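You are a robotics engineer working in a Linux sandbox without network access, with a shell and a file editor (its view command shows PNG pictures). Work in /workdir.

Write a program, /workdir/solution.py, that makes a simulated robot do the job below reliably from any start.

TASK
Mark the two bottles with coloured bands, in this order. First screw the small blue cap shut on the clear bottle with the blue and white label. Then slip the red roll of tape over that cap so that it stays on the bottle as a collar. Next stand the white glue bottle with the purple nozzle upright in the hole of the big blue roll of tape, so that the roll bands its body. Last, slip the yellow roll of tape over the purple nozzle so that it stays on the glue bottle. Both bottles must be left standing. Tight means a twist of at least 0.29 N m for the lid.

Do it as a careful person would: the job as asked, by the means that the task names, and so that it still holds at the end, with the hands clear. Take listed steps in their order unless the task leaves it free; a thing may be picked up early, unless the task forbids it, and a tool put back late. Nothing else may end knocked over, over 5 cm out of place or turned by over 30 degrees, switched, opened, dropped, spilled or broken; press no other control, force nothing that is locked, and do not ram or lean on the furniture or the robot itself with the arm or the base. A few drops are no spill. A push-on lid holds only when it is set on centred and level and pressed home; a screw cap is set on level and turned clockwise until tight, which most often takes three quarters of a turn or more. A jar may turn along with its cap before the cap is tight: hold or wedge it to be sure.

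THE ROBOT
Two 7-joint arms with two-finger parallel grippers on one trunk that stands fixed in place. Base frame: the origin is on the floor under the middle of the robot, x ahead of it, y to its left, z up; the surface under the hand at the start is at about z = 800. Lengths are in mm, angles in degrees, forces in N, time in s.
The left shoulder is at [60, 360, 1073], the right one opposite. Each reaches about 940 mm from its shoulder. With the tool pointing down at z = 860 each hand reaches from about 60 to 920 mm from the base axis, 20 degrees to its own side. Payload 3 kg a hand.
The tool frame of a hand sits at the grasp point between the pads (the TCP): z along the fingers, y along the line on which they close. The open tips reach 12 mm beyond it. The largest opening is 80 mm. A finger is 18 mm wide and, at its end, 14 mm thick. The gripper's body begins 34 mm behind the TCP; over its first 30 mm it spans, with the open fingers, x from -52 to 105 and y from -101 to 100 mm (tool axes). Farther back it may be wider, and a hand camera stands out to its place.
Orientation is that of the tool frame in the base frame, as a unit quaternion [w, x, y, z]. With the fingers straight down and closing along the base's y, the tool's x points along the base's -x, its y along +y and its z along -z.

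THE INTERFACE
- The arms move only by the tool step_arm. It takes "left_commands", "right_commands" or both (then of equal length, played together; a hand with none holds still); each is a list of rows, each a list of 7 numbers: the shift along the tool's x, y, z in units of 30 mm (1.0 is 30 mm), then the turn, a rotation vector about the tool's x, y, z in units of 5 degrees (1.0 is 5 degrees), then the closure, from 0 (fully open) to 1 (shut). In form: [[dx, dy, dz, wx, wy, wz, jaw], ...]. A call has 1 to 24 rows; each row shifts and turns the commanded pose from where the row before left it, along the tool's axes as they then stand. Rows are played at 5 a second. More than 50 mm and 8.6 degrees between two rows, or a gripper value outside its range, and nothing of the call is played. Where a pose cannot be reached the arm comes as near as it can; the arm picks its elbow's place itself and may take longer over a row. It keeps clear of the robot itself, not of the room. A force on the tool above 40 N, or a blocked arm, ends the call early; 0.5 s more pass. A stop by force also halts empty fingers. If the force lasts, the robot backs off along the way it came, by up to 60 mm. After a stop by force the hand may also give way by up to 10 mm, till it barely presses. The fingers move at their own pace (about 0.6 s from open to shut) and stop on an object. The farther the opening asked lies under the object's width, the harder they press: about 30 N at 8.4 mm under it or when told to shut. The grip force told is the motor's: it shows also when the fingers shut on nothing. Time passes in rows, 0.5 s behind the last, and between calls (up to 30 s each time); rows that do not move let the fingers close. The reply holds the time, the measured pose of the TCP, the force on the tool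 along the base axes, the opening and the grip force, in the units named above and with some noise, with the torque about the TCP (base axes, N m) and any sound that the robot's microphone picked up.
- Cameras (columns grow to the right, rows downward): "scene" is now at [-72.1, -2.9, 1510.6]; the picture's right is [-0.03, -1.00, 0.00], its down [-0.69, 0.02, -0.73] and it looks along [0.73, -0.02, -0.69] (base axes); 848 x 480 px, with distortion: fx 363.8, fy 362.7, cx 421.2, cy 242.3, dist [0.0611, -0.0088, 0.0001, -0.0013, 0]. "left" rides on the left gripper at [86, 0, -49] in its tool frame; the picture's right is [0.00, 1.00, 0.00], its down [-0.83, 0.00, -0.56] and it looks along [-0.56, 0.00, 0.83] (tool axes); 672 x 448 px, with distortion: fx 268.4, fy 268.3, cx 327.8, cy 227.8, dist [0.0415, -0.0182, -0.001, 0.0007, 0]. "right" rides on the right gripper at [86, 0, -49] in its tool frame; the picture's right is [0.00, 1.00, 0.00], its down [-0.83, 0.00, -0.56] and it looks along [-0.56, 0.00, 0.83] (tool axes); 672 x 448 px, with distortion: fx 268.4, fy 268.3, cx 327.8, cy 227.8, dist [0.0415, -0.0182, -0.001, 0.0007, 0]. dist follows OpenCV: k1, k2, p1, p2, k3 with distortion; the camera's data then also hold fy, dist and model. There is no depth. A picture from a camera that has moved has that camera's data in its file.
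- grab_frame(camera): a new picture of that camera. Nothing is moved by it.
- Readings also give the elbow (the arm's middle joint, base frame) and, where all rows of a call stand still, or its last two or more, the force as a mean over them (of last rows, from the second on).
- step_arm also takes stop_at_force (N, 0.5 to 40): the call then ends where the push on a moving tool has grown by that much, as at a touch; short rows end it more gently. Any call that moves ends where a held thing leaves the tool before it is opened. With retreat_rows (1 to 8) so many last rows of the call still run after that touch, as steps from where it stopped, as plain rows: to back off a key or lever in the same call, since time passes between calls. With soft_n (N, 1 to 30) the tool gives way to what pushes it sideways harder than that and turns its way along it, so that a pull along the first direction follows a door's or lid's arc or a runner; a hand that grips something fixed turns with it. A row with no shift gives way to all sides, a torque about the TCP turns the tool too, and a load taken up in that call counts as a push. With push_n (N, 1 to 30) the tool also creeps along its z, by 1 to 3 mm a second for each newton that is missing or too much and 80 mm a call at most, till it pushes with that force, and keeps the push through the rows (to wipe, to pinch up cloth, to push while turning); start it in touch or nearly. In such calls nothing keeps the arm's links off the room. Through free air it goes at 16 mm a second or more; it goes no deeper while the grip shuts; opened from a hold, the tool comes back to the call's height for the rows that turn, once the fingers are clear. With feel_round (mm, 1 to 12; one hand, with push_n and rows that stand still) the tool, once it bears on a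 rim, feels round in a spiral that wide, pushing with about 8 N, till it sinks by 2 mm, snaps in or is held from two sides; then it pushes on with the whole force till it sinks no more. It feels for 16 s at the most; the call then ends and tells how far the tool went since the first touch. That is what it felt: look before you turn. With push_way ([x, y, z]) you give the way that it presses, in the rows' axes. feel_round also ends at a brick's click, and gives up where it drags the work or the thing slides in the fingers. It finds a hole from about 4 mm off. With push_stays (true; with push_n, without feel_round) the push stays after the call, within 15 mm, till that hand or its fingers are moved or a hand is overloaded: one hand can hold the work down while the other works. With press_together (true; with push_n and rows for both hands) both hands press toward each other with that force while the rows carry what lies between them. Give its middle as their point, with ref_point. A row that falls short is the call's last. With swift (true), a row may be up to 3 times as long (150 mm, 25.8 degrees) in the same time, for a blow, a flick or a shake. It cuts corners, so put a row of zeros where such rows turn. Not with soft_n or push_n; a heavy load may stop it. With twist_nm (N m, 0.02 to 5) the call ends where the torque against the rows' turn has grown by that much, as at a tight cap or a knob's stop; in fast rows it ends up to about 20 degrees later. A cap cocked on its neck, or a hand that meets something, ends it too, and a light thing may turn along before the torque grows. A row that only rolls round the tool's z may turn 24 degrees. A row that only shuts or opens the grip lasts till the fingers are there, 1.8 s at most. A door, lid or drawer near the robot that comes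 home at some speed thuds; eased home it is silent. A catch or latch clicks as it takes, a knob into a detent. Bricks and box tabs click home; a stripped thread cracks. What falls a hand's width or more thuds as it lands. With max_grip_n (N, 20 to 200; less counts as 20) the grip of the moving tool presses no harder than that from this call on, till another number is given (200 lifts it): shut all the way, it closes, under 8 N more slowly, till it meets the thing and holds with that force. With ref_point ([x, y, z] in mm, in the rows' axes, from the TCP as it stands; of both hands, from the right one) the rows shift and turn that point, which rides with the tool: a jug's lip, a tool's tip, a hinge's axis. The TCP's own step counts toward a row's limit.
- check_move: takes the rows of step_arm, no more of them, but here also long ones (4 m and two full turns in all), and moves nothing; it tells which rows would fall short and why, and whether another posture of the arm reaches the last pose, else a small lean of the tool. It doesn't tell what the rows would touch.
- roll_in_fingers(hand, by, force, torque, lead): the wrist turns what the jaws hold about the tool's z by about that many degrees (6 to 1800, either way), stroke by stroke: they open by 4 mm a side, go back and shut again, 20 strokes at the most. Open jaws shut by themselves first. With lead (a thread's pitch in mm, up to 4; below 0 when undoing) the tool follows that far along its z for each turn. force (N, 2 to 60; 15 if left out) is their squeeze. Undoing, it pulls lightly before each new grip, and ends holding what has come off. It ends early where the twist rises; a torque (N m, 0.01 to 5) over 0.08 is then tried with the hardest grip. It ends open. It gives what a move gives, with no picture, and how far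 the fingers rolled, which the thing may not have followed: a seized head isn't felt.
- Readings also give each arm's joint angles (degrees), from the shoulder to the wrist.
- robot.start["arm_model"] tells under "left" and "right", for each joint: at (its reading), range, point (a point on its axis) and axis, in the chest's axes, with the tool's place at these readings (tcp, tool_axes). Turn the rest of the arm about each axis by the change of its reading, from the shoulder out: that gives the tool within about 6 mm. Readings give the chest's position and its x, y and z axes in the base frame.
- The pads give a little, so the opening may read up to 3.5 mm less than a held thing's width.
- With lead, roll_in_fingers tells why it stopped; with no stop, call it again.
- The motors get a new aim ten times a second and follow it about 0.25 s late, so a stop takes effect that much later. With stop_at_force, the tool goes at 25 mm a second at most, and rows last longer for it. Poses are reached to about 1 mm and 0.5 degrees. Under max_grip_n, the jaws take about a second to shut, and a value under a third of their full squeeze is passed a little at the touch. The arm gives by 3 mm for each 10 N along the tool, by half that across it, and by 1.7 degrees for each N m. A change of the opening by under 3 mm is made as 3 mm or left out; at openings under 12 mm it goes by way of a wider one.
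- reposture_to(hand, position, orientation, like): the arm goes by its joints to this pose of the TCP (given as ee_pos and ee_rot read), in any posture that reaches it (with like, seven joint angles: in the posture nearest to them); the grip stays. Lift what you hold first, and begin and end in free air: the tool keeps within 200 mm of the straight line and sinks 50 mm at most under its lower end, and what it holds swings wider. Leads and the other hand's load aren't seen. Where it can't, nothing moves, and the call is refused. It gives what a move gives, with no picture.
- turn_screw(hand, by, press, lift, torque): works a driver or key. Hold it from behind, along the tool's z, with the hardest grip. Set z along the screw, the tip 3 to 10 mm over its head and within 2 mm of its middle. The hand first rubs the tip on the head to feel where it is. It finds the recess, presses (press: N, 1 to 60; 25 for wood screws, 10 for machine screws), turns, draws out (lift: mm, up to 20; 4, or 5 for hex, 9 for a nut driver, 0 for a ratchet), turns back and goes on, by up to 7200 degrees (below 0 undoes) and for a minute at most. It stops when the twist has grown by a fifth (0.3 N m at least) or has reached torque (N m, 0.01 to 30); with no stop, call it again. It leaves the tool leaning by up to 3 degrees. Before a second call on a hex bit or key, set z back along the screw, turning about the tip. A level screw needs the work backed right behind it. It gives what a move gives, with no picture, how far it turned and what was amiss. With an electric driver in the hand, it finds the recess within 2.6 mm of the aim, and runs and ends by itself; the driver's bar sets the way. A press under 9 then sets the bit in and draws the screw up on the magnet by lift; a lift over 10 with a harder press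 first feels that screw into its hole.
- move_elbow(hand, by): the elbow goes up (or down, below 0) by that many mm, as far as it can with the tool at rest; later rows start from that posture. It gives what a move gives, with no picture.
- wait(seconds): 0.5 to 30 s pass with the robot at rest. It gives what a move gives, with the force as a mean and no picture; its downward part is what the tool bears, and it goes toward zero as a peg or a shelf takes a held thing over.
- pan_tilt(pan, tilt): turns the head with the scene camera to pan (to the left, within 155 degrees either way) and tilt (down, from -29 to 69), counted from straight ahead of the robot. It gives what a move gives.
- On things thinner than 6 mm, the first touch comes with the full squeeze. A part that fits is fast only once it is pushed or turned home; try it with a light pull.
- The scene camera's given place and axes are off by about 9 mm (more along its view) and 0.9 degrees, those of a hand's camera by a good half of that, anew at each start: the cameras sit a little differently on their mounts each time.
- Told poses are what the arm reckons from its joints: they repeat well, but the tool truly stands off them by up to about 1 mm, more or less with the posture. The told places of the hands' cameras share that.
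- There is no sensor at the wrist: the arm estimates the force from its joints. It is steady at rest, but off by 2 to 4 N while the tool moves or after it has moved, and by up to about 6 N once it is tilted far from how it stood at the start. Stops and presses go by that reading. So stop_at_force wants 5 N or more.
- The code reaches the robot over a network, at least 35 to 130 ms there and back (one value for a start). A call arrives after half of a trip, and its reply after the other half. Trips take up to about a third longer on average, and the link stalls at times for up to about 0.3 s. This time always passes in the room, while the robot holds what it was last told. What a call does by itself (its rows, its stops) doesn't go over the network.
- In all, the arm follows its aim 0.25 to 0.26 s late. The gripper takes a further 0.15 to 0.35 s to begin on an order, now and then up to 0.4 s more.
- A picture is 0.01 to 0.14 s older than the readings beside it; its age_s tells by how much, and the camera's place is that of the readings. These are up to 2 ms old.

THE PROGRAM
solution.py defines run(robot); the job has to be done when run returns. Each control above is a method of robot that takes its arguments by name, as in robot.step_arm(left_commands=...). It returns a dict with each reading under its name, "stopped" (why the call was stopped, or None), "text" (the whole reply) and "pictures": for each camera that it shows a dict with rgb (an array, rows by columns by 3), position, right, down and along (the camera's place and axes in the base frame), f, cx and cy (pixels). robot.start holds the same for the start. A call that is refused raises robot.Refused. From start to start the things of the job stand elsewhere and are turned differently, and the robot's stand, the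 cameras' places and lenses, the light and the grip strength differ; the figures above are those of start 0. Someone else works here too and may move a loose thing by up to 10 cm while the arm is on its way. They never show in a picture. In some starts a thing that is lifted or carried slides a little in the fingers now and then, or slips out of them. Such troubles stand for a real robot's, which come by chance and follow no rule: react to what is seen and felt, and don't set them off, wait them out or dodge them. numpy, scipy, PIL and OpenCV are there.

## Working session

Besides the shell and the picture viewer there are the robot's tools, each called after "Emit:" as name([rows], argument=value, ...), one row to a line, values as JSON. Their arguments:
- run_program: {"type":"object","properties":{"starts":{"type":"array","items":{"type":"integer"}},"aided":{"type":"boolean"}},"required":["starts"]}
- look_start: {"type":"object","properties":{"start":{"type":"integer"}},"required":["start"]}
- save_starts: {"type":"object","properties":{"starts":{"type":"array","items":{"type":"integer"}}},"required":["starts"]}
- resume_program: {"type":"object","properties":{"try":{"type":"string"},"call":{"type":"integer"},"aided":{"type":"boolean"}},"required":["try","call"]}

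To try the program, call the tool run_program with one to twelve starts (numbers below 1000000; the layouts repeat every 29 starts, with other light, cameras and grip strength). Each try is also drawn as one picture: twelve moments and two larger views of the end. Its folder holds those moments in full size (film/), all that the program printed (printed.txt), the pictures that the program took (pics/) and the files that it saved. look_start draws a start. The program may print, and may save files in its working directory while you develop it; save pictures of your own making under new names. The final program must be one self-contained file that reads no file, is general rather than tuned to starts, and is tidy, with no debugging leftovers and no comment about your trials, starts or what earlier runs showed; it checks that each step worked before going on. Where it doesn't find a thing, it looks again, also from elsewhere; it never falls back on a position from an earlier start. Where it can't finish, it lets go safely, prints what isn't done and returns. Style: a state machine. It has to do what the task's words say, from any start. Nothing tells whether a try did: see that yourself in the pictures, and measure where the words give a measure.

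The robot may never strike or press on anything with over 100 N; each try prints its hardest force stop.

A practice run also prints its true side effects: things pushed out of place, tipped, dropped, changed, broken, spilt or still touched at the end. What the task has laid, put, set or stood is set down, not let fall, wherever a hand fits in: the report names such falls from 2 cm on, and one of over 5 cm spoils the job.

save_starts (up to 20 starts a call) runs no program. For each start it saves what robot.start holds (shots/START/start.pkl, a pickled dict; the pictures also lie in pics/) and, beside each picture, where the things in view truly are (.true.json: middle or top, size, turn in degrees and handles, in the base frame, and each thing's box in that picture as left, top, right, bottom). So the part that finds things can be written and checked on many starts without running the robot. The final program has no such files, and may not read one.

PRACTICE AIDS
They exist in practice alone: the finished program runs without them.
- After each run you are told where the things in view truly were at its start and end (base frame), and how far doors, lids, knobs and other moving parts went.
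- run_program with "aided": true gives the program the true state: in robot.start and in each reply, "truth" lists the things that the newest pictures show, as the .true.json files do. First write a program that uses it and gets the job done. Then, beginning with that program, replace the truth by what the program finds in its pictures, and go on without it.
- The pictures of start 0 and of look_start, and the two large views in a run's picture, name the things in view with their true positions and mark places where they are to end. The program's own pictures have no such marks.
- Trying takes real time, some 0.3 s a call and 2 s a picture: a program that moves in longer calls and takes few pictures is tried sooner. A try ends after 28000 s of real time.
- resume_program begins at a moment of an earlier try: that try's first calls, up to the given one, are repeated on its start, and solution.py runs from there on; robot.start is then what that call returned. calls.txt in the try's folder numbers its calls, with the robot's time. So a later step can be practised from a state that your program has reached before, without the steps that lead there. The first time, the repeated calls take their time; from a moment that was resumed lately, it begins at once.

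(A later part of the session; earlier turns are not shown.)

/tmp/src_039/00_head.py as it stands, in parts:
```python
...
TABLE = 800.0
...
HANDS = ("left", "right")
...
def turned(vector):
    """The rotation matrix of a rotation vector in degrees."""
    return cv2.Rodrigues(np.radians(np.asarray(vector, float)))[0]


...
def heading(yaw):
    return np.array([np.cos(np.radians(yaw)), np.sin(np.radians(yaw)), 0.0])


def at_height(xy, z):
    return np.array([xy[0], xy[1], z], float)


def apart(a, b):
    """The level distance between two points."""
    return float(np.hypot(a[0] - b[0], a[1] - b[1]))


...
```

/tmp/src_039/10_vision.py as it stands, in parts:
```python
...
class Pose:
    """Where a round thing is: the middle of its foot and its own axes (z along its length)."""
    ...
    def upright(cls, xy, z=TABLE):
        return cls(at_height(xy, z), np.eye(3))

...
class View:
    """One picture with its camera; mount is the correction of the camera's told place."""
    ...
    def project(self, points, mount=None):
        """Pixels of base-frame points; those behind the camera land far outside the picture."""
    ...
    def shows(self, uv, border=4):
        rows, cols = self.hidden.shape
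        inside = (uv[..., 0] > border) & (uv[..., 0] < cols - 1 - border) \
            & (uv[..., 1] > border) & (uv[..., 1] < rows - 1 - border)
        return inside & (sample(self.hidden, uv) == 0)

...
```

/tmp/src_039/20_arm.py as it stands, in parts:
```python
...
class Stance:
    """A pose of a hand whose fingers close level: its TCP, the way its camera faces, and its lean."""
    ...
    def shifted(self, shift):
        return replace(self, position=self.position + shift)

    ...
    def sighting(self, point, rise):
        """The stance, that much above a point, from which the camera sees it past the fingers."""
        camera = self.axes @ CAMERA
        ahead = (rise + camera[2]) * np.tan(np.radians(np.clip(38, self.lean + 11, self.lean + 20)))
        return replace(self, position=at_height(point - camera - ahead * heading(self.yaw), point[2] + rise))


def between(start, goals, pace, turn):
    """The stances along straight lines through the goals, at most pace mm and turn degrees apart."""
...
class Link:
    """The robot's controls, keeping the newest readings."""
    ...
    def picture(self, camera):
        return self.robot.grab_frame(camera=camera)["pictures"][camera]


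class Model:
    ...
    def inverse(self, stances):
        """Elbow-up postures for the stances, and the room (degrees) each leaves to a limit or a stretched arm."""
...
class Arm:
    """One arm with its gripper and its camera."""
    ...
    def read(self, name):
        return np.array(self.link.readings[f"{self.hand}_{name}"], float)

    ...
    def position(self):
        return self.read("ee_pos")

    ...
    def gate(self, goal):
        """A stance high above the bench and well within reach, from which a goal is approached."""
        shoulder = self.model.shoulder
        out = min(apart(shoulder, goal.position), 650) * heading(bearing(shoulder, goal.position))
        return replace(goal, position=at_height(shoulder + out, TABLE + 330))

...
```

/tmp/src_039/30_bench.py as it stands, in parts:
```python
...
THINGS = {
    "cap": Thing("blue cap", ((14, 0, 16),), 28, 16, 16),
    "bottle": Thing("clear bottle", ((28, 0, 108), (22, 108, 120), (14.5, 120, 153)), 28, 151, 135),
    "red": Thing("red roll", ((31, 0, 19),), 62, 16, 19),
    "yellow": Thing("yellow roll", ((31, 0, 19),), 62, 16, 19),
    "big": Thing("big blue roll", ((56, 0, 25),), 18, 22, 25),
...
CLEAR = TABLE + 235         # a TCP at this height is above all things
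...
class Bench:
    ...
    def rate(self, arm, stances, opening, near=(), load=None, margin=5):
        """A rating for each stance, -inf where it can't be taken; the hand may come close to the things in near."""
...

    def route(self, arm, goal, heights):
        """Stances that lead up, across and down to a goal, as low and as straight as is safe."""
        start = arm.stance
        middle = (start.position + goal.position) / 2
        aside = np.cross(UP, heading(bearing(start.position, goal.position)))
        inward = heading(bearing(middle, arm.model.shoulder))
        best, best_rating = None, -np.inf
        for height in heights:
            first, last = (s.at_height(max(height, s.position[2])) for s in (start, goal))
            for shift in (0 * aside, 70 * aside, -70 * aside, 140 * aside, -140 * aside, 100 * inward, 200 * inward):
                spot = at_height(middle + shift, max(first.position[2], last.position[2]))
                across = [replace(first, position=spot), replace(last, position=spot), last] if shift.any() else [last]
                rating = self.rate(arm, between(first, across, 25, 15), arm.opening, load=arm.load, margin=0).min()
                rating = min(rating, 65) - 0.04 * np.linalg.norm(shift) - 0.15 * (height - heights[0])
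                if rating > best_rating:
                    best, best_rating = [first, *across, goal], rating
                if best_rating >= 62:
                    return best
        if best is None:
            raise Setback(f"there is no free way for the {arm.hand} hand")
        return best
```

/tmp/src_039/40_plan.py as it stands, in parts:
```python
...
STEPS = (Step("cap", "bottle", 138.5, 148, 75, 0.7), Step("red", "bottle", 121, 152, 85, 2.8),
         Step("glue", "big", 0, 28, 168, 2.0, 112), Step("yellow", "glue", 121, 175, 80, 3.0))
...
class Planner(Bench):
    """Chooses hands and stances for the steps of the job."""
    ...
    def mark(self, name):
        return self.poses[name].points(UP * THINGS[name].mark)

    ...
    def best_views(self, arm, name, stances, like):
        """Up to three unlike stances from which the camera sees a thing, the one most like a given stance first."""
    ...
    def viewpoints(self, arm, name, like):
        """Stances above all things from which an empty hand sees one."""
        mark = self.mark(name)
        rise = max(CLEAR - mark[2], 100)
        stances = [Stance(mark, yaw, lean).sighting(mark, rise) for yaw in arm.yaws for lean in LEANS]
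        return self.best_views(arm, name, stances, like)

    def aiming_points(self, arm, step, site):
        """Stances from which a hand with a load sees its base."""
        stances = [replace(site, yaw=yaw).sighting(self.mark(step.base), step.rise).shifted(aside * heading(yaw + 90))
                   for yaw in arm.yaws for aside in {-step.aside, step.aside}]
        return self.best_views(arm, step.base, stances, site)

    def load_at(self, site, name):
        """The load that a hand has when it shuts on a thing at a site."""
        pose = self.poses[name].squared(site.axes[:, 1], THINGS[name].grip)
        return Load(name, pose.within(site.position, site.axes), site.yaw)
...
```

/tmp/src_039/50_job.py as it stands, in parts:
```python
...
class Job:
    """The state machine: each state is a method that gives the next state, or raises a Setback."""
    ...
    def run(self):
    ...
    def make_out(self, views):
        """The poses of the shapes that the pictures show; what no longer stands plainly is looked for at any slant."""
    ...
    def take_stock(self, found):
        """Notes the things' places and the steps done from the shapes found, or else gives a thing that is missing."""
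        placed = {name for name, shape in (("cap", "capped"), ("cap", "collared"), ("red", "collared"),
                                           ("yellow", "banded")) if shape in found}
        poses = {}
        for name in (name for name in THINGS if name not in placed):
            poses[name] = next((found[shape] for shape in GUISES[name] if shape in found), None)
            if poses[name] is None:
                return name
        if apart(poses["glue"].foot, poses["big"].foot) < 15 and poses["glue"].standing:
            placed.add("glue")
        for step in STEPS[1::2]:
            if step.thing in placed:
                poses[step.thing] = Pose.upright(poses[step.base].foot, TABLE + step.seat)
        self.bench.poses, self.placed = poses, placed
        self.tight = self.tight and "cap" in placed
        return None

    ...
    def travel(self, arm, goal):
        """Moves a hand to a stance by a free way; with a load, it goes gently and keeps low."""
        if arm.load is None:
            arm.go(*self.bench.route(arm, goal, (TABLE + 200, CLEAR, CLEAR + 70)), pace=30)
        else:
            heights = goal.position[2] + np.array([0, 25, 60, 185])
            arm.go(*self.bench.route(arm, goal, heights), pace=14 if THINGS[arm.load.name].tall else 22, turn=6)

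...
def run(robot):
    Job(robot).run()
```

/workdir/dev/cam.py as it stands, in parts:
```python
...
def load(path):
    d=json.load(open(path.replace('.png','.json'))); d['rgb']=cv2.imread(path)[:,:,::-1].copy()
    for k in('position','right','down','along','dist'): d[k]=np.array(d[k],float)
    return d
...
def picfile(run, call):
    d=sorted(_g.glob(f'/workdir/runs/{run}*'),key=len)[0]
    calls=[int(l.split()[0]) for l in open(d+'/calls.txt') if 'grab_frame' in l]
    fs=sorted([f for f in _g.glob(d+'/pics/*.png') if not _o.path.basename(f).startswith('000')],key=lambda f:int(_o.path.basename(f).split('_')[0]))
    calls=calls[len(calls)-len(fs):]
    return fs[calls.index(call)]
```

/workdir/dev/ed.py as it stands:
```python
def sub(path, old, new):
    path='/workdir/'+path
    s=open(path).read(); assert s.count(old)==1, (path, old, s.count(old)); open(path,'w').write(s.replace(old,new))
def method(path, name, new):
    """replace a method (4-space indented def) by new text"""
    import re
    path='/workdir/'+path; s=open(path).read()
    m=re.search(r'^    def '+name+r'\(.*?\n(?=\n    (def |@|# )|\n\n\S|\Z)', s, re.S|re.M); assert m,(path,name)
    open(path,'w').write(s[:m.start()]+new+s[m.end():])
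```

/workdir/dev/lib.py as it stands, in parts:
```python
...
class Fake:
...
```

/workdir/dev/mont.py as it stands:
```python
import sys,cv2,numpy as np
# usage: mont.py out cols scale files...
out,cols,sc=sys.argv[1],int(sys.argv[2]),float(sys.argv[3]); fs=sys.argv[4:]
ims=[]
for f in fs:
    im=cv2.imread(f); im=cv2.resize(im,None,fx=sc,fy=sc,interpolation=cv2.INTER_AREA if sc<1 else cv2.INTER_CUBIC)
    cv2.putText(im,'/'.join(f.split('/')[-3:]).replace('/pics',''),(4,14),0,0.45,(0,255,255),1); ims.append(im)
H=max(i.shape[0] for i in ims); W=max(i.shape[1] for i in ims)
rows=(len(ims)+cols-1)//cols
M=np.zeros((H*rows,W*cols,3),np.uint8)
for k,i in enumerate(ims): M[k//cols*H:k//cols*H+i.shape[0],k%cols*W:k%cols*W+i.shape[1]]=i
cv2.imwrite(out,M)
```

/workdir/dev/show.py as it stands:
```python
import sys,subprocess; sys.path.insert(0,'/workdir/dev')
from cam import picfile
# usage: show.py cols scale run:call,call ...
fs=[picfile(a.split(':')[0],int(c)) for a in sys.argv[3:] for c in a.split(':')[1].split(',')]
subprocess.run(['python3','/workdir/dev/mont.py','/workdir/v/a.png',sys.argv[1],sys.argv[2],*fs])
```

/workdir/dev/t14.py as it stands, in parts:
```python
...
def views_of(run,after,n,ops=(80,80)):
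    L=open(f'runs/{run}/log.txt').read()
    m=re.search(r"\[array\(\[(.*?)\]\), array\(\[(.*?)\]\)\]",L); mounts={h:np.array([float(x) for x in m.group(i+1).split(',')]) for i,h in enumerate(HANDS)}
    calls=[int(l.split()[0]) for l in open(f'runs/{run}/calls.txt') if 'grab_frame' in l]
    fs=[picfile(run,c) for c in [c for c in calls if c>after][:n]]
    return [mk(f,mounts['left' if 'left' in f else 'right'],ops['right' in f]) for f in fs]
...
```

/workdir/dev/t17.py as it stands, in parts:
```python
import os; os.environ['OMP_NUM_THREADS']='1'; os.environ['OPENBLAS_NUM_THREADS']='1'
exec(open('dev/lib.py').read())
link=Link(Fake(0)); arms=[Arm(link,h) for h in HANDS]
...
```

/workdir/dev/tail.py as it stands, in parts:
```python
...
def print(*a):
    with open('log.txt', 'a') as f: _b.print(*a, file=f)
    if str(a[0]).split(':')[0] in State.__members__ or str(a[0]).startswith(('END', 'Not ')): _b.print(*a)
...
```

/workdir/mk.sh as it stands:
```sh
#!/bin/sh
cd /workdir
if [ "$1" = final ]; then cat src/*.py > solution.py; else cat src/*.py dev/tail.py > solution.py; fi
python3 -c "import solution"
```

```bash
cd /workdir && grep -v "found {" runs/039_start75/log.txt | sed -n 3,42p | cut -c1-130; echo; grep -h "c2\|LOWER cap" runs/039_start{70,72,74}/log.txt | cut -c1-100;  grep -h -B9 -m1 "LOWER cap" runs/039_start{70,72,74}/log.txt | grep -E "HELD|find bottle" | cut -c1-110
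```

```text
    {'cap': '[0.  0.6]', 'bottle': '[ 1.3 -0.7]', 'red': '[1.3 1.1]', 'yellow': '[-1.5  0.7]', 'big': '[0.3 0.2]', 'glue': '[-1.8 
#31 t=51 FETCH
    plan cap None ('left', '([670.  250.6 816. ] yaw -45 lean -15)')
    #36 find cap off 0.1 worth 1.00 err [-0.1  0.6]
    #38 find cap off 0.6 worth 1.00 err [0.4 0.4]
    #44 held cap seen-guess [ 1.3 -0.1 -0.2] tilt 1.4 grip 0.1 w 54.0
    #46 held cap seen-guess [0.3 1.5 1.1] tilt 1.4 grip 34.9 w 26.7
#46 t=88 PLACE
      #47 HELD cap true-believed [-1.   0.9  1. ] tilt 1 w 26.7
    #49 held cap seen-guess [ 0.2 -1.6 -0.2] tilt 0.8 grip 35.1 w 26.7
    #49 find bottle off 1.0 worth 1.00 err [0.7 0.2]
    #51 held cap seen-guess [ 0.5 -1.4  0.1] tilt 1.1 grip 35.4 w 26.7
    #51 find bottle off 1.7 worth 0.87 err [-0.9  0.4]
      #53 stop at [816.5, 48.6, 963.6] 
      #54 stop at [816.6, 48.6, 963.7] 
    #54 LOWER cap pushes 2 ends 8.7 force [-0.5 -0.4 -0.4]
      #56 stop at [815.5, 49.2, 963.8] 
      #57 stop at [815.9, 48.8, 963.7] 
    #57 LOWER cap pushes 2 ends 8.7 force [-1.2 -0.7  0. ]
      #59 stop at [814.8, 49.0, 963.9] 
      #60 stop at [814.9, 49.5, 963.8] 
    #60 LOWER cap pushes 2 ends 8.8 force [-1.7  0.  -0.8]
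      #62 stop at [816.1, 49.4, 963.8] 
      #63 stop at [816.0, 49.7, 963.8] 
    #63 LOWER cap pushes 2 ends 8.8 force [-1.  -0.6 -0.4]
      #65 stop at [817.7, 49.1, 963.7] 
      #66 stop at [818.1, 49.0, 963.6] 
    #66 LOWER cap pushes 2 ends 8.6 force [-0.7  0.1 -1.1]
      #68 stop at [817.6, 49.1, 963.8] 
      #69 stop at [816.5, 49.7, 964.0] 
    #69 LOWER cap pushes 2 ends 9.0 force [ 1.   0.8 -0.3]
      #71 stop at [815.5, 47.7, 963.8] 
      #72 stop at [814.4, 48.7, 954.6] 
      #73 stop at [814.3, 48.6, 954.6] 
    #73 LOWER cap pushes 3 ends -0.4 force [0.  0.5 0.7]
    threaded to ([814.3  49.1 954.3] yaw -217 lean -15)
      #76 OFF [ 0.3 -1.  -5.1] [-0.2 -0.2  0.2] [   6.5   51.8   28.2   59.7  -27.5   59.3 -161.6]
#76 t=135 VERIFY
#78 t=137 HOLD
    plan None

    #53 LOWER cap pushes 2 ends 8.5 force [ 0.3 -0.6  1.7]
    #56 LOWER cap pushes 2 ends -0.7 force [-0.3 -0.1  0.4]
    #53 LOWER cap pushes 2 ends 9.4 force [-0.1  1.9  1.5]
    #56 LOWER cap pushes 2 ends 0.0 force [2.1 0.8 0.2]
    #53 LOWER cap pushes 2 ends 9.1 force [ 1.   1.1 -0.7]
    #56 LOWER cap pushes 2 ends -0.0 force [0.1 0.2 1.4]
      #47 HELD cap true-believed [0.1 1.1 0.5] tilt 1 w 26.7
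    #48 find bottle off 0.3 worth 0.89 err [ 0.9 -1.7]
    #50 find bottle off 1.0 worth 0.97 err [ 0.8 -2.7]
      #47 HELD cap true-believed [-1.2  1.2  0.7] tilt 0 w 26.8
    #48 find bottle off 0.8 worth 0.90 err [ 1.9 -1.4]
    #50 find bottle off 1.1 worth 0.79 err [ 2.7 -2. ]
      #47 HELD cap true-believed [1.3 0.6 0.3] tilt 0 w 26.9
    #48 find bottle off 1.1 worth 0.90 err [-1.  -1.2]
    #50 find bottle off 0.4 worth 0.91 err [-0.6 -1.4]
```

```bash
cd /workdir && python3 dev/show.py 1 1 039_start100:187 && sed -n '/not in sight/,$p' runs/039_start100/log.txt | grep -E "plan|find bottle" | head -8 | cut -c1-120
```

```text
    plan red None ('left', '([829.4 239.2 816. ] yaw -150 lean -30)')
    #240 find bottle off 1.6 worth 0.75 err [1.3 0.6]
    #242 find bottle none
    plan glue None ('right', '([ 727.4 -268.   947. ] yaw 45 lean 45)')
    plan yellow None ('right', '([ 726.5 -497.1  816. ] yaw 60 lean -30)')
```

View /workdir/v/a.png

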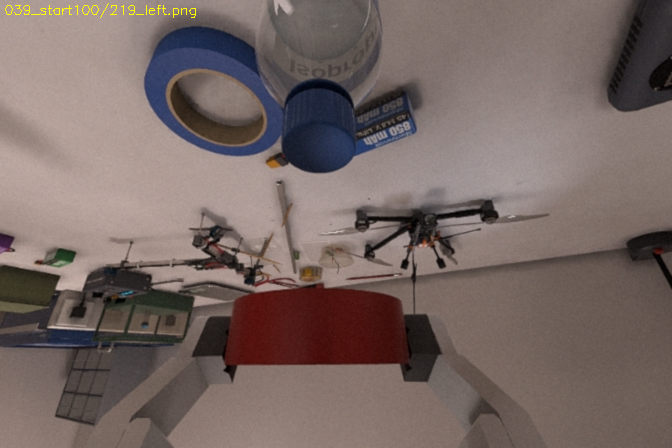

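```bash
cd /workdir && python3 - <<'E'
import sys; sys.path.insert(0,'dev')
from ed import sub, method
method('src/40_plan.py','aiming_points','''    def aiming_points(self, arm, step, site):
        """Stances from which a hand with a load sees its base; those farther to the side come last."""
        def views(aside):
            stances = [replace(site, yaw=yaw).sighting(self.mark(step.base), step.rise).shifted(by * heading(yaw + 90))
                       for yaw in arm.yaws for by in {-aside, aside}]
            return self.best_views(arm, step.base, stances, site)

        return views(step.aside) + views(step.aside + 45)
''')
sub('src/50_job.py','''        if apart(poses["glue"].foot, poses["big"].foot) < 15 and poses["glue"].standing:
            placed.add("glue")
        for step in STEPS[1::2]:
            if step.thing in placed:
                poses[step.thing] = Pose.upright(poses[step.base].foot, TABLE + step.seat)
''','''        for step in STEPS[1:]:
            seated = Pose.upright(poses[step.base].foot, TABLE + step.seat)
            pose = poses.setdefault(step.thing, seated)
            if np.linalg.norm(pose.foot - seated.foot) < 15 and (pose.standing or not THINGS[step.thing].tall):
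                placed.add(step.thing)
''')
E
cat > dev/t18.py <<'E'
import os; os.environ['OMP_NUM_THREADS']='1'; os.environ['OPENBLAS_NUM_THREADS']='1'
exec(open('dev/lib.py').read())
link=Link(Fake(0)); arms=[Arm(link,h) for h in HANDS]; link.readings=dict(link.readings)
def put(arm,s):
    link.readings[arm.hand+'_ee_pos']=s.position; link.readings[arm.hand+'_ee_rot']=np.roll(Rotation.from_matrix(s.axes).as_quat(),1)
b=Planner(arms); b.poses={k:Pose.upright(v) for k,v in dict(bottle=(668,100),red=(689.7,664.9),glue=(817,-70),big=(696,-104),yellow=(739,-244)).items()}
arm=arms[0]; site=Stance(np.array([689.7,664.9,816]),-15,-15); put(arm,arm.gate(site))
V=b.viewpoints(arm,'red',site); g=site.sighting(b.mark('red'),75); print(V,g,b.rate(arm,[g],80))
put(arm,V[0]); print(arm.stance)
for h in (1000,1035):
    first,last=(s.at_height(max(h,s.position[2])) for s in (arm.stance,g)); w=between(first,[last],25,15); print(b.rate(arm,w,80,margin=0),arm.model.inverse(w)[1])
print(b.route(arm,g,(TABLE + 200, CLEAR, CLEAR + 70)))
E
python3 dev/t18.py 2>&1 | tail -12 | cut -c1-330
```

```text
[Stance(position=array([ 679.6,  667.6, 1035. ]), yaw=np.float64(-15.0), lean=0), Stance(position=array([ 729. ,  642.2, 1035. ]), yaw=np.float64(-30.0), lean=-15), Stance(position=array([ 619.1,  683.8, 1035. ]), yaw=np.float64(-15.0), lean=15)] Stance(position=array([745.5, 650. , 894. ]), yaw=-15, lean=-15) [71.2]
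Stance(position=array([ 679.6,  667.6, 1035. ]), yaw=np.float64(-15.0), lean=np.float64(0.0))
[77.  77.  76.2 -inf] [34.3 25.5 14.  -6.4]
[ 77.  77. -inf] [ 30.4  15.2 -99. ]
Traceback (most recent call last):
  File "/workdir/dev/t18.py", line 12, in <module>
    print(b.route(arm,g,(TABLE + 200, CLEAR, CLEAR + 70)))
          ~~~~~~~^^^^^^^^^^^^^^^^^^^^^^^^^^^^^^^^^^^^^^^^
  File "<string>", line 886, in route
Setback: there is no free way for the left hand
```

```bash
cd /workdir && python3 - <<'E'
import sys; sys.path.insert(0,'dev')
from ed import sub
sub('src/40_plan.py' if 'def route' in open('src/40_plan.py').read() else 'src/30_bench.py','0.15 * (height - heights[0])','0.15 * abs(height - heights[0])')
p='src/40_plan.py' if 'def route' in open('src/40_plan.py').read() else 'src/30_bench.py'
sub(p,'"""Stances that lead up, across and down to a goal, as low and as straight as is safe."""','"""Stances that lead up, across and down to a goal, as straight and as near the first height as is safe."""')
sub('src/50_job.py','(TABLE + 200, CLEAR, CLEAR + 70)), pace=30)','(TABLE + 200, CLEAR, CLEAR + 70, TABLE + 100)), pace=30)')
E
sed -i 's/CLEAR + 70)))/CLEAR + 70, TABLE+100)))/' dev/t18.py; python3 dev/t18.py 2>&1 | tail -1 | cut -c1-330; ./mk.sh; awk 'length>120{print FILENAME": "FNR": "length}' src/*.py; sed -n '/def take_stock/,/return None/p' src/50_job.py
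```

```text
[Stance(position=array([ 679.6,  667.6, 1035. ]), yaw=np.float64(-15.0), lean=np.float64(0.0)), Stance(position=array([745.5, 650. , 900. ]), yaw=-15, lean=-15), Stance(position=array([745.5, 650. , 894. ]), yaw=-15, lean=-15)]
    def take_stock(self, found):
        """Notes the things' places and the steps done from the shapes found, or else gives a thing that is missing."""
        placed = {name for name, shape in (("cap", "capped"), ("cap", "collared"), ("red", "collared"),
                                           ("yellow", "banded")) if shape in found}
        poses = {}
        for name in (name for name in THINGS if name not in placed):
            poses[name] = next((found[shape] for shape in GUISES[name] if shape in found), None)
            if poses[name] is None:
                return name
        for step in STEPS[1:]:
            seated = Pose.upright(poses[step.base].foot, TABLE + step.seat)
            pose = poses.setdefault(step.thing, seated)
            if np.linalg.norm(pose.foot - seated.foot) < 15 and (pose.standing or not THINGS[step.thing].tall):
                placed.add(step.thing)
        self.bench.poses, self.placed = poses, placed
        self.tight = self.tight and "cap" in placed
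        return None
```

```bash
cd /workdir && cat > dev/t19.py <<'E'
exec(open('dev/t14.py').read().split("if __name__")[0])
V=views_of('039_start73',367,14)
class R(Fake):
    Refused=Exception
job=Job(R(0)); job.placed={'cap','red','glue','yellow'}
job.bench.poses={'bottle':Pose.upright((792,171)),'red':Pose.upright((792,171),921),'big':Pose.upright((797,36)),'glue':Pose.upright((797,38)),'yellow':Pose.upright((797,38),921)}
f=job.make_out(V); print({k:(v.foot,round(v.tilt)) for k,v in f.items()}); print(job.take_stock(f),job.placed)
f.pop('banded',None); f['yellow']=Pose(np.array([796.7,38.6,921.5]),turned([0,-6,0])); print(job.take_stock(f),job.placed)
f['yellow']=Pose.upright((700,-300)); print(job.take_stock(f),job.placed)
E
python3 dev/t19.py | cut -c1-400
```

```text
{'cap': (array([921.6, 564.2, 800. ]), 0), 'capped': (array([792.6, 170.8, 800. ]), 0), 'collared': (array([792.8, 171. , 800. ]), 0), 'banded': (array([795. ,  38.8, 800. ]), 0), 'glue': (array([797.3,  38. , 800. ]), 0), 'big': (array([797.8,  37.6, 800. ]), 0)}
None {'red', 'cap', 'yellow', 'glue'}
None {'red', 'cap', 'yellow', 'glue'}
None {'red', 'cap', 'glue'}
```

```bash
cd /workdir && ./mk.sh final && rm -rf /tmp/src_040 && cp -r src /tmp/src_040 && grep -n -i -E "truth|open\(|debug|savefig|imwrite" solution.py; md5sum solution.py
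```

```text
38c66808f6823050819ad4fd8119174b  solution.py
```

Emit:
run_program(starts=[19,20,21,22,23,24,25,26,27,28], aided=false)

```text
start 19: the program ran to its end; ended at 404 s after 227 calls; force stops 0; side effects: none; picture: runs/040_start19/film.png
truly, at the start (base frame, mm): alcohol bottle middle [700.0, 261.0, 874.0], turned -91.0 degrees; insulating tape middle [674.0, 478.0, 809.0], turned 42.0 degrees; glue bottle middle [788.0, -130.0, 887.0], turned -168.0 degrees; masking tape middle [669.0, 2.0, 812.0], turned -112.0 degrees; insulating tape middle [689.0, -379.0, 809.0], turned -97.0 degrees; lid middle [670.0, 200.0, 808.0], turned -90.0 degrees
truly, at the end (base frame, mm): alcohol bottle middle [700.0, 262.0, 874.0], turned -97.0 degrees; insulating tape middle [700.0, 262.0, 930.0], turned 24.0 degrees; glue bottle middle [669.0, 1.0, 887.0], turned 148.0 degrees; masking tape middle [669.0, 2.0, 812.0], turned -112.0 degrees; insulating tape middle [669.0, 1.0, 930.0], turned -68.0 degrees; lid middle [700.0, 262.0, 943.0], turned 115.0 degrees
truly, parts that move: arming switch slides from 0 (shut) to 10 (open) mm: 0 at the start, 0 to 0 on the way, 0 at the end; beeper switch slides from 0 (shut) to 10 (open) mm: 0 at the start, 0 to 0 on the way, 0 at the end; pitch stick turns from -26 (shut) to 26 (open) degrees: 0 at the start, 0 to 0 on the way, 0 at the end; throttle stick turns from -26 (shut) to 26 (open) degrees: -26 at the start, -26 to -26 on the way, -26 at the end; radio power switch slides from 0 (shut) to 10 (open) mm: 0 at the start, 0 to 0 on the way, 0 at the end; flight camera turns from 0 (shut) to 50 (open) degrees: 17 at the start, 17 to 17 on the way, 17 at the end; tail tricopter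 motor turns from 0 (shut) to 360 (open) degrees: -0 at the start, -0 to -0 on the way, -0 at the end; right tricopter motor turns from 0 (shut) to 360 (open) degrees: -0 at the start, -0 to -0 on the way, -0 at the end

start 20: the program ran to its end; ended at 441 s after 273 calls; force stops 0; side effects: none; picture: runs/040_start20/film.png
truly, at the start (base frame, mm): alcohol bottle middle [800.0, 149.0, 874.0], turned -33.0 degrees; insulating tape middle [805.0, 334.0, 809.0], turned -145.0 degrees; glue bottle middle [798.0, -175.0, 887.0], turned -180.0 degrees; masking tape middle [787.0, 3.0, 812.0], turned 72.0 degrees; insulating tape middle [799.0, -406.0, 809.0], turned -125.0 degrees; lid middle [720.0, 200.0, 808.0], turned -90.0 degrees
truly, at the end (base frame, mm): alcohol bottle middle [800.0, 149.0, 874.0], turned -36.0 degrees; insulating tape middle [800.0, 149.0, 931.0], turned 155.0 degrees; glue bottle middle [787.0, 4.0, 887.0], turned -180.0 degrees; masking tape middle [787.0, 3.0, 812.0], turned 72.0 degrees; insulating tape middle [787.0, 4.0, 930.0], turned -110.0 degrees
truly, parts that move: arming switch slides from 0 (shut) to 10 (open) mm: 0 at the start, 0 to 0 on the way, 0 at the end; beeper switch slides from 0 (shut) to 10 (open) mm: 0 at the start, 0 to 0 on the way, 0 at the end; pitch stick turns from -26 (shut) to 26 (open) degrees: 0 at the start, 0 to 0 on the way, 0 at the end; throttle stick turns from -26 (shut) to 26 (open) degrees: -26 at the start, -26 to -26 on the way, -26 at the end; radio power switch slides from 0 (shut) to 10 (open) mm: 0 at the start, 0 to 0 on the way, 0 at the end; tail tricopter motor turns from 0 (shut) to 360 (open) degrees: -0 at the start, -0 to -0 on the way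, -0 at the end; right tricopter motor turns from 0 (shut) to 360 (open) degrees: -0 at the start, -0 to -0 on the way, -0 at the end; flight camera turns from 0 (shut) to 50 (open) degrees: 17 at the start, 17 to 17 on the way, 17 at the end

start 21: the program ran to its end; ended at 408 s after 247 calls; force stops 0; side effects: none; picture: runs/040_start21/film.png
truly, at the start (base frame, mm): alcohol bottle middle [793.0, 146.0, 874.0], turned 86.0 degrees; insulating tape middle [703.0, 226.0, 809.0], turned 67.0 degrees; glue bottle middle [835.0, -263.0, 887.0], turned 72.0 degrees; masking tape middle [799.0, -107.0, 812.0], turned 26.0 degrees; insulating tape middle [844.0, -584.0, 809.0], turned 93.0 degrees; lid middle [720.0, 150.0, 808.0], turned -90.0 degrees
truly, at the end (base frame, mm): alcohol bottle middle [794.0, 144.0, 874.0], turned 78.0 degrees; insulating tape middle [794.0, 144.0, 931.0], turned 67.0 degrees; glue bottle middle [800.0, -106.0, 887.0], turned 87.0 degrees; masking tape middle [799.0, -107.0, 812.0], turned 26.0 degrees; insulating tape middle [801.0, -106.0, 930.0], turned 106.0 degrees
truly, parts that move: beeper switch slides from 0 (shut) to 10 (open) mm: 0 at the start, 0 to 0 on the way, 0 at the end; arming switch slides from 0 (shut) to 10 (open) mm: 0 at the start, 0 to 0 on the way, 0 at the end; throttle stick turns from -26 (shut) to 26 (open) degrees: -26 at the start, -26 to -26 on the way, -26 at the end; pitch stick turns from -26 (shut) to 26 (open) degrees: 0 at the start, 0 to 0 on the way, 0 at the end; radio power switch slides from 0 (shut) to 10 (open) mm: 0 at the start, 0 to 0 on the way, 0 at the end; tail tricopter motor turns from 0 (shut) to 360 (open) degrees: -0 at the start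, -0 to -0 on the way, -0 at the end; right tricopter motor turns from 0 (shut) to 360 (open) degrees: -0 at the start, -0 to -0 on the way, -0 at the end; left tricopter motor turns from 0 (shut) to 360 (open) degrees: -0 at the start, -0 to -0 on the way, -0 at the end

start 22: the program ran to its end; ended at 394 s after 244 calls; force stops 0; side effects: none; picture: runs/040_start22/film.png
truly, at the start (base frame, mm): alcohol bottle middle [650.0, 74.0, 874.0], turned -89.0 degrees; insulating tape middle [705.0, 356.0, 809.0], turned -64.0 degrees; glue bottle middle [767.0, -227.0, 887.0], turned 157.0 degrees; masking tape middle [851.0, -104.0, 812.0], turned 98.0 degrees; insulating tape middle [816.0, -383.0, 809.0], turned 100.0 degrees; lid middle [720.0, 200.0, 808.0], turned -90.0 degrees
truly, at the end (base frame, mm): alcohol bottle middle [651.0, 73.0, 874.0], turned -92.0 degrees; insulating tape middle [651.0, 73.0, 931.0], turned -82.0 degrees; glue bottle middle [852.0, -103.0, 887.0], turned 157.0 degrees; masking tape middle [851.0, -104.0, 812.0], turned 98.0 degrees; insulating tape middle [851.0, -103.0, 930.0], turned 102.0 degrees
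truly, parts that move: arming switch slides from 0 (shut) to 10 (open) mm: 0 at the start, 0 to 0 on the way, 0 at the end; beeper switch slides from 0 (shut) to 10 (open) mm: 0 at the start, 0 to 0 on the way, 0 at the end; pitch stick turns from -26 (shut) to 26 (open) degrees: 0 at the start, 0 to 0 on the way, 0 at the end; throttle stick turns from -26 (shut) to 26 (open) degrees: -26 at the start, -26 to -26 on the way, -26 at the end; radio power switch slides from 0 (shut) to 10 (open) mm: 0 at the start, 0 to 0 on the way, 0 at the end; tail tricopter motor turns from 0 (shut) to 360 (open) degrees: -0 at the start, -0 to -0 on the way, -0 at the end; right tricopter motor turns from 0 (shut) to 360 (open) degrees: -0 at the start, -0 to -0 on the way, -0 at the end; left tricopter motor turns from 0 (shut) to 360 (open) degrees: -0 at the start, -0 to -0 on the way, -0 at the end

start 23: the program ran to its end; ended at 501 s after 298 calls; force stops 0; side effects: none; picture: runs/040_start23/film.png
truly, at the start (base frame, mm): alcohol bottle middle [649.0, 75.0, 874.0], turned -63.0 degrees; insulating tape middle [741.0, 454.0, 809.0], turned -36.0 degrees; glue bottle middle [720.0, -297.0, 887.0], turned 135.0 degrees; masking tape middle [741.0, -127.0, 812.0], turned 20.0 degrees; insulating tape middle [800.0, -416.0, 809.0], turned 52.0 degrees; lid middle [670.0, 150.0, 808.0], turned -90.0 degrees; arming switch middle [879.0, 270.0, 840.0], slid to 0.0 (shut 0.0, open 10.0); beeper switch middle [879.0, 360.0, 840.0], slid to 0.0 (shut 0.0, open 10.0)
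truly, at the end (base frame, mm): alcohol bottle middle [651.0, 76.0, 874.0], turned -74.0 degrees; insulating tape middle [651.0, 76.0, 931.0], turned -59.0 degrees; glue bottle middle [742.0, -126.0, 887.0], turned 150.0 degrees; masking tape middle [741.0, -127.0, 812.0], turned 20.0 degrees; insulating tape middle [742.0, -125.0, 930.0], turned 63.0 degrees
truly, parts that move: arming switch slides from 0 (shut) to 10 (open) mm: 0 at the start, 0 to 0 on the way, 0 at the end; beeper switch slides from 0 (shut) to 10 (open) mm: 0 at the start, 0 to 0 on the way, 0 at the end; throttle stick turns from -26 (shut) to 26 (open) degrees: -26 at the start, -26 to -26 on the way, -26 at the end; pitch stick turns from -26 (shut) to 26 (open) degrees: 0 at the start, 0 to 0 on the way, 0 at the end; radio power switch slides from 0 (shut) to 10 (open) mm: 0 at the start, 0 to 0 on the way, 0 at the end; tail tricopter motor turns from 0 (shut) to 360 (open) degrees: -0 at the start, -0 to -0 on the way, -0 at the end; right tricopter motor turns from 0 (shut) to 360 (open) degrees: -0 at the start, -0 to -0 on the way, -0 at the end; left tricopter motor turns from 0 (shut) to 360 (open) degrees: -0 at the start, -0 to -0 on the way, -0 at the end
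PLACE: the left hand did not arrive: stopped in row 5 (left hand): the held thing left the tool; the commanded pose is now the measured one

start 24: the program ran to its end; ended at 444 s after 269 calls; force stops 0; side effects: none; picture: runs/040_start24/film.png
truly, at the start (base frame, mm): alcohol bottle middle [654.0, 149.0, 874.0], turned 155.0 degrees; insulating tape middle [637.0, 533.0, 809.0], turned -66.0 degrees; glue bottle middle [732.0, -102.0, 887.0], turned -87.0 degrees; masking tape middle [790.0, 194.0, 812.0], turned 95.0 degrees; insulating tape middle [716.0, -425.0, 809.0], turned -96.0 degrees; lid middle [670.0, 250.0, 808.0], turned -90.0 degrees; right tricopter motor middle [960.0, -179.0, 822.0], turned to -0.0 degrees (shut 0.0, open 360.0); blue battery plug middle [885.0, 21.0, 804.0], turned 0.0 degrees; tail tricopter motor middle [927.0, -433.0, 866.0], turned to -0.0 degrees (shut 0.0, open 360.0)
truly, at the end (base frame, mm): alcohol bottle middle [654.0, 148.0, 874.0], turned 151.0 degrees; insulating tape middle [654.0, 148.0, 931.0], turned -106.0 degrees; glue bottle middle [792.0, 192.0, 887.0], turned 18.0 degrees; masking tape middle [790.0, 194.0, 812.0], turned 95.0 degrees; insulating tape middle [792.0, 191.0, 930.0], turned -82.0 degrees; lid middle [654.0, 148.0, 943.0], turned 11.0 degrees
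truly, parts that move: right tricopter motor turns from 0 (shut) to 360 (open) degrees: -0 at the start, -0 to -0 on the way, -0 at the end; tail tricopter motor turns from 0 (shut) to 360 (open) degrees: -0 at the start, -0 to -0 on the way, -0 at the end; arming switch slides from 0 (shut) to 10 (open) mm: 0 at the start, 0 to 0 on the way, 0 at the end; beeper switch slides from 0 (shut) to 10 (open) mm: 0 at the start, 0 to 0 on the way, 0 at the end; pitch stick turns from -26 (shut) to 26 (open) degrees: 0 at the start, 0 to 0 on the way, 0 at the end; throttle stick turns from -26 (shut) to 26 (open) degrees: -26 at the start, -26 to -26 on the way, -26 at the end; radio power switch slides from 0 (shut) to 10 (open) mm: 0 at the start, 0 to 0 on the way, 0 at the end; flight camera turns from 0 (shut) to 50 (open) degrees: 17 at the start, 17 to 17 on the way, 17 at the end

start 25: the program ran to its end; ended at 489 s after 288 calls; force stops 0; side effects: none; picture: runs/040_start25/film.png
truly, at the start (base frame, mm): alcohol bottle middle [819.0, 162.0, 874.0], turned -178.0 degrees; insulating tape middle [798.0, 413.0, 809.0], turned 130.0 degrees; glue bottle middle [762.0, -266.0, 887.0], turned 50.0 degrees; masking tape middle [740.0, -26.0, 812.0], turned -95.0 degrees; insulating tape middle [829.0, -452.0, 809.0], turned 157.0 degrees; lid middle [670.0, 200.0, 808.0], turned -90.0 degrees
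truly, at the end (base frame, mm): alcohol bottle middle [818.0, 160.0, 874.0], turned 175.0 degrees; insulating tape middle [818.0, 160.0, 930.0], turned 115.0 degrees; glue bottle middle [740.0, -27.0, 887.0], turned 50.0 degrees; masking tape middle [740.0, -26.0, 812.0], turned -95.0 degrees; insulating tape middle [741.0, -27.0, 930.0], turned 173.0 degrees
truly, parts that move: arming switch slides from 0 (shut) to 10 (open) mm: 0 at the start, 0 to 0 on the way, 0 at the end; beeper switch slides from 0 (shut) to 10 (open) mm: 0 at the start, 0 to 0 on the way, 0 at the end; pitch stick turns from -26 (shut) to 26 (open) degrees: 0 at the start, 0 to 0 on the way, 0 at the end; throttle stick turns from -26 (shut) to 26 (open) degrees: -26 at the start, -26 to -26 on the way, -26 at the end; radio power switch slides from 0 (shut) to 10 (open) mm: 0 at the start, 0 to 0 on the way, 0 at the end; flight camera turns from 0 (shut) to 50 (open) degrees: 17 at the start, 17 to 17 on the way, 17 at the end; tail tricopter motor turns from 0 (shut) to 360 (open) degrees: -0 at the start, -0 to -0 on the way, -0 at the end; right tricopter motor turns from 0 (shut) to 360 (open) degrees: -0 at the start, -0 to -0 on the way, -0 at the end

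start 26: the program ran to its end; ended at 422 s after 256 calls; force stops 0; side effects: none; picture: runs/040_start26/film.png
truly, at the start (base frame, mm): alcohol bottle middle [749.0, 90.0, 874.0], turned 167.0 degrees; insulating tape middle [769.0, 271.0, 809.0], turned 131.0 degrees; glue bottle middle [800.0, -293.0, 887.0], turned -38.0 degrees; masking tape middle [653.0, -52.0, 812.0], turned 47.0 degrees; insulating tape middle [663.0, -426.0, 809.0], turned -127.0 degrees; lid middle [670.0, 200.0, 808.0], turned -90.0 degrees
truly, at the end (base frame, mm): alcohol bottle middle [750.0, 89.0, 874.0], turned 161.0 degrees; insulating tape middle [750.0, 89.0, 931.0], turned 150.0 degrees; glue bottle middle [654.0, -52.0, 887.0], turned -53.0 degrees; masking tape middle [653.0, -52.0, 812.0], turned 47.0 degrees; insulating tape middle [653.0, -53.0, 930.0], turned -110.0 degrees
truly, parts that move: arming switch slides from 0 (shut) to 10 (open) mm: 0 at the start, 0 to 0 on the way, 0 at the end; beeper switch slides from 0 (shut) to 10 (open) mm: 0 at the start, 0 to 0 on the way, 0 at the end; pitch stick turns from -26 (shut) to 26 (open) degrees: 0 at the start, 0 to 0 on the way, 0 at the end; throttle stick turns from -26 (shut) to 26 (open) degrees: -26 at the start, -26 to -26 on the way, -26 at the end; radio power switch slides from 0 (shut) to 10 (open) mm: 0 at the start, 0 to 0 on the way, 0 at the end; flight camera turns from 0 (shut) to 50 (open) degrees: 17 at the start, 17 to 17 on the way, 17 at the end; tail tricopter motor turns from 0 (shut) to 360 (open) degrees: -0 at the start, -0 to -0 on the way, -0 at the end; right tricopter motor turns from 0 (shut) to 360 (open) degrees: -0 at the start, -0 to -0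 on the way, -0 at the end

start 27: the program ran to its end; ended at 593 s after 346 calls; force stops 0; side effects: none; picture: runs/040_start27/film.png
truly, at the start (base frame, mm): alcohol bottle middle [800.0, 76.0, 874.0], turned -22.0 degrees; insulating tape middle [765.0, 274.0, 809.0], turned 10.0 degrees; glue bottle middle [789.0, -208.0, 887.0], turned -162.0 degrees; masking tape middle [683.0, 55.0, 812.0], turned -7.0 degrees; insulating tape middle [825.0, -417.0, 809.0], turned 115.0 degrees; lid middle [720.0, 150.0, 808.0], turned -90.0 degrees
truly, at the end (base frame, mm): alcohol bottle middle [802.0, 76.0, 874.0], turned -31.0 degrees; insulating tape middle [802.0, 76.0, 930.0], turned 26.0 degrees; glue bottle middle [683.0, 57.0, 887.0], turned -176.0 degrees; masking tape middle [683.0, 55.0, 812.0], turned -7.0 degrees; insulating tape middle [683.0, 56.0, 930.0], turned 138.0 degrees
truly, parts that move: beeper switch slides from 0 (shut) to 10 (open) mm: 0 at the start, 0 to 0 on the way, 0 at the end; arming switch slides from 0 (shut) to 10 (open) mm: 0 at the start, 0 to 0 on the way, 0 at the end; throttle stick turns from -26 (shut) to 26 (open) degrees: -26 at the start, -26 to -26 on the way, -26 at the end; pitch stick turns from -26 (shut) to 26 (open) degrees: 0 at the start, 0 to 0 on the way, 0 at the end; radio power switch slides from 0 (shut) to 10 (open) mm: 0 at the start, 0 to 0 on the way, 0 at the end; tail tricopter motor turns from 0 (shut) to 360 (open) degrees: -0 at the start, -0 to -0 on the way, -0 at the end; right tricopter motor turns from 0 (shut) to 360 (open) degrees: -0 at the start, -0 to -0 on the way, -0 at the end; left tricopter motor turns from 0 (shut) to 360 (open) degrees: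 -0 at the start, -0 to -0 on the way, -0 at the end
TURN: there is no free way for the left hand

start 28: the program ran to its end; ended at 400 s after 239 calls; force stops 0; side effects: none; picture: runs/040_start28/film.png
truly, at the start (base frame, mm): alcohol bottle middle [743.0, 147.0, 874.0], turned -103.0 degrees; insulating tape middle [757.0, 365.0, 809.0], turned 70.0 degrees; glue bottle middle [711.0, -229.0, 887.0], turned 121.0 degrees; masking tape middle [757.0, -60.0, 812.0], turned 123.0 degrees; insulating tape middle [713.0, -498.0, 809.0], turned 70.0 degrees; lid middle [670.0, 200.0, 808.0], turned -90.0 degrees; arming switch middle [879.0, 320.0, 840.0], slid to 0.0 (shut 0.0, open 10.0); pitch stick middle [923.0, 317.0, 851.0], turned to 0.0 degrees (shut -26.0, open 26.0); flight battery middle [885.0, 100.0, 814.0], turned -90.0 degrees; beeper switch middle [879.0, 410.0, 840.0], slid to 0.0 (shut 0.0, open 10.0); throttle stick middle [914.0, 403.0, 849.0], turned to -26.0 degrees (shut -26.0, open 26.0); radio power switch middle [927.0, 365.0, 840.0], slid to 0.0 (shut 0.0, open 10.0); radio transmitter middle [919.0, 360.0, 818.0], turned -90.0 degrees
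truly, at the end (base frame, mm): alcohol bottle middle [744.0, 149.0, 874.0], turned -106.0 degrees; insulating tape middle [743.0, 149.0, 931.0], turned 55.0 degrees; glue bottle middle [760.0, -62.0, 887.0], turned 121.0 degrees; masking tape middle [757.0, -60.0, 812.0], turned 123.0 degrees; insulating tape middle [760.0, -62.0, 930.0], turned 85.0 degrees
truly, parts that move: arming switch slides from 0 (shut) to 10 (open) mm: 0 at the start, 0 to 0 on the way, 0 at the end; pitch stick turns from -26 (shut) to 26 (open) degrees: 0 at the start, 0 to 0 on the way, 0 at the end; beeper switch slides from 0 (shut) to 10 (open) mm: 0 at the start, 0 to 0 on the way, 0 at the end; throttle stick turns from -26 (shut) to 26 (open) degrees: -26 at the start, -26 to -26 on the way, -26 at the end; radio power switch slides from 0 (shut) to 10 (open) mm: 0 at the start, 0 to 0 on the way, 0 at the end; flight camera turns from 0 (shut) to 50 (open) degrees: 17 at the start, 17 to 17 on the way, 17 at the end; tail tricopter motor turns from 0 (shut) to 360 (open) degrees: -0 at the start, -0 to -0 on the way, -0 at the end; right tricopter motor turns from 0 (shut) to 360 (open) degrees: -0 at the start, -0 to -0 on the way, -0 at the end
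```

```bash
cd /workdir && ls runs/040_start19 runs/040_start19/film && for s in 19 20 21 22 23 24 25 26 27 28; do echo -n "$s: "; cat runs/040_start$s/printed.txt | cut -c1-90 | tr '\n' '|'; echo; done; python3 -c "
from PIL import Image; import glob
for f in sorted(glob.glob('runs/040_start19/film/*'))[-3:]: print(f, Image.open(f).size)"
```

```text
runs/040_start19:
calls.txt
film
film.png
pics
printed.txt
solution.py

runs/040_start19/film:
00_0s.png
01_17s.png
02_47s.png
03_79s.png
04_107s.png
05_128s.png
06_162s.png
07_195s.png
08_246s.png
09_291s.png
10_361s.png
11_404s.png
19: 
20: 
21: 
22: 
23: PLACE: the left hand did not arrive: stopped in row 5 (left hand): the held thing left the|
24: 
25: 
26: 
27: TURN: there is no free way for the left hand|
28: 
runs/040_start19/film/09_291s.png (640, 400)
runs/040_start19/film/10_361s.png (640, 400)
runs/040_start19/film/11_404s.png (640, 400)
```

```bash
cd /workdir && python3 -c "
from PIL import Image; import glob
im=Image.open('runs/040_start19/film.png'); print(im.size); im.thumbnail((1100,1100)); im.save('v/b.png')"
```

```text
(1280, 1000)
```

View /workdir/v/b.png

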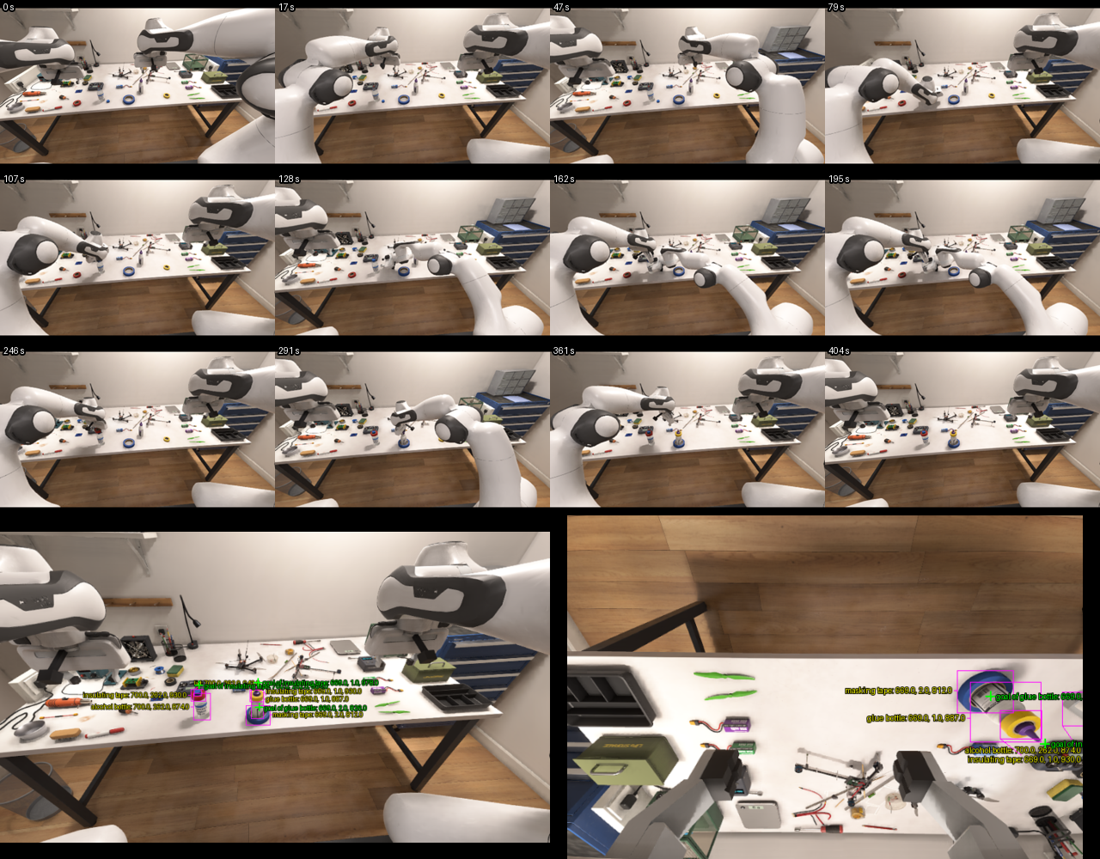

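```bash
cd /workdir && cat > dev/ends.py <<'E'
exec(open('dev/lib.py').read())
from cam import picfile
def tile(run,xy):
    calls=[int(l.split()[0]) for l in open(f'runs/{run}/calls.txt') if 'grab_frame' in l][-14:]
    best=None
    for c in calls:
        v=View(load(picfile(run,c)),np.zeros(6)); P=np.array([[*xy,z] for z in (800,975.)]); uv=v.project(P)
        if v.shows(uv,45).all():
            s=np.linalg.norm(uv[0]-uv[1])
            if best is None or s>best[0]: best=(s,v,uv)
    s,v,uv=best; c=uv.mean(0); h=int(s*.5+42); im=cv2.copyMakeBorder(v.picture['rgb'],h,h,h,h,0)[int(c[1]):int(c[1])+2*h,int(c[0]):int(c[0])+2*h]
    d=uv[1]-uv[0]; im=cv2.resize(im,(230,230),interpolation=cv2.INTER_CUBIC)
    im=cv2.warpAffine(im,cv2.getRotationMatrix2D((115,115),np.degrees(np.arctan2(d[0],-d[1])),1),(230,230))[:,50:180,::-1].copy()
    cv2.putText(im,run.split('start')[1],(2,14),0,.5,(0,255,255),2); return im
E=eval(sys.argv[2]); rows=[np.hstack([tile(f'{sys.argv[1]}_start{s}',e[k]) for s,e in E.items()]) for k in (0,1)]
cv2.imwrite('v/a.png',np.vstack(rows))
E
python3 dev/ends.py 040 "{19:((700,262),(669,1)),20:((800,149),(787,4)),21:((794,144),(800,-106)),22:((651,73),(852,-103)),23:((651,76),(742,-126)),24:((654,148),(792,192)),25:((818,160),(740,-27)),26:((750,89),(654,-52)),27:((802,76),(683,57)),28:((744,149),(760,-62))}"
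```

```text
(no output)
```

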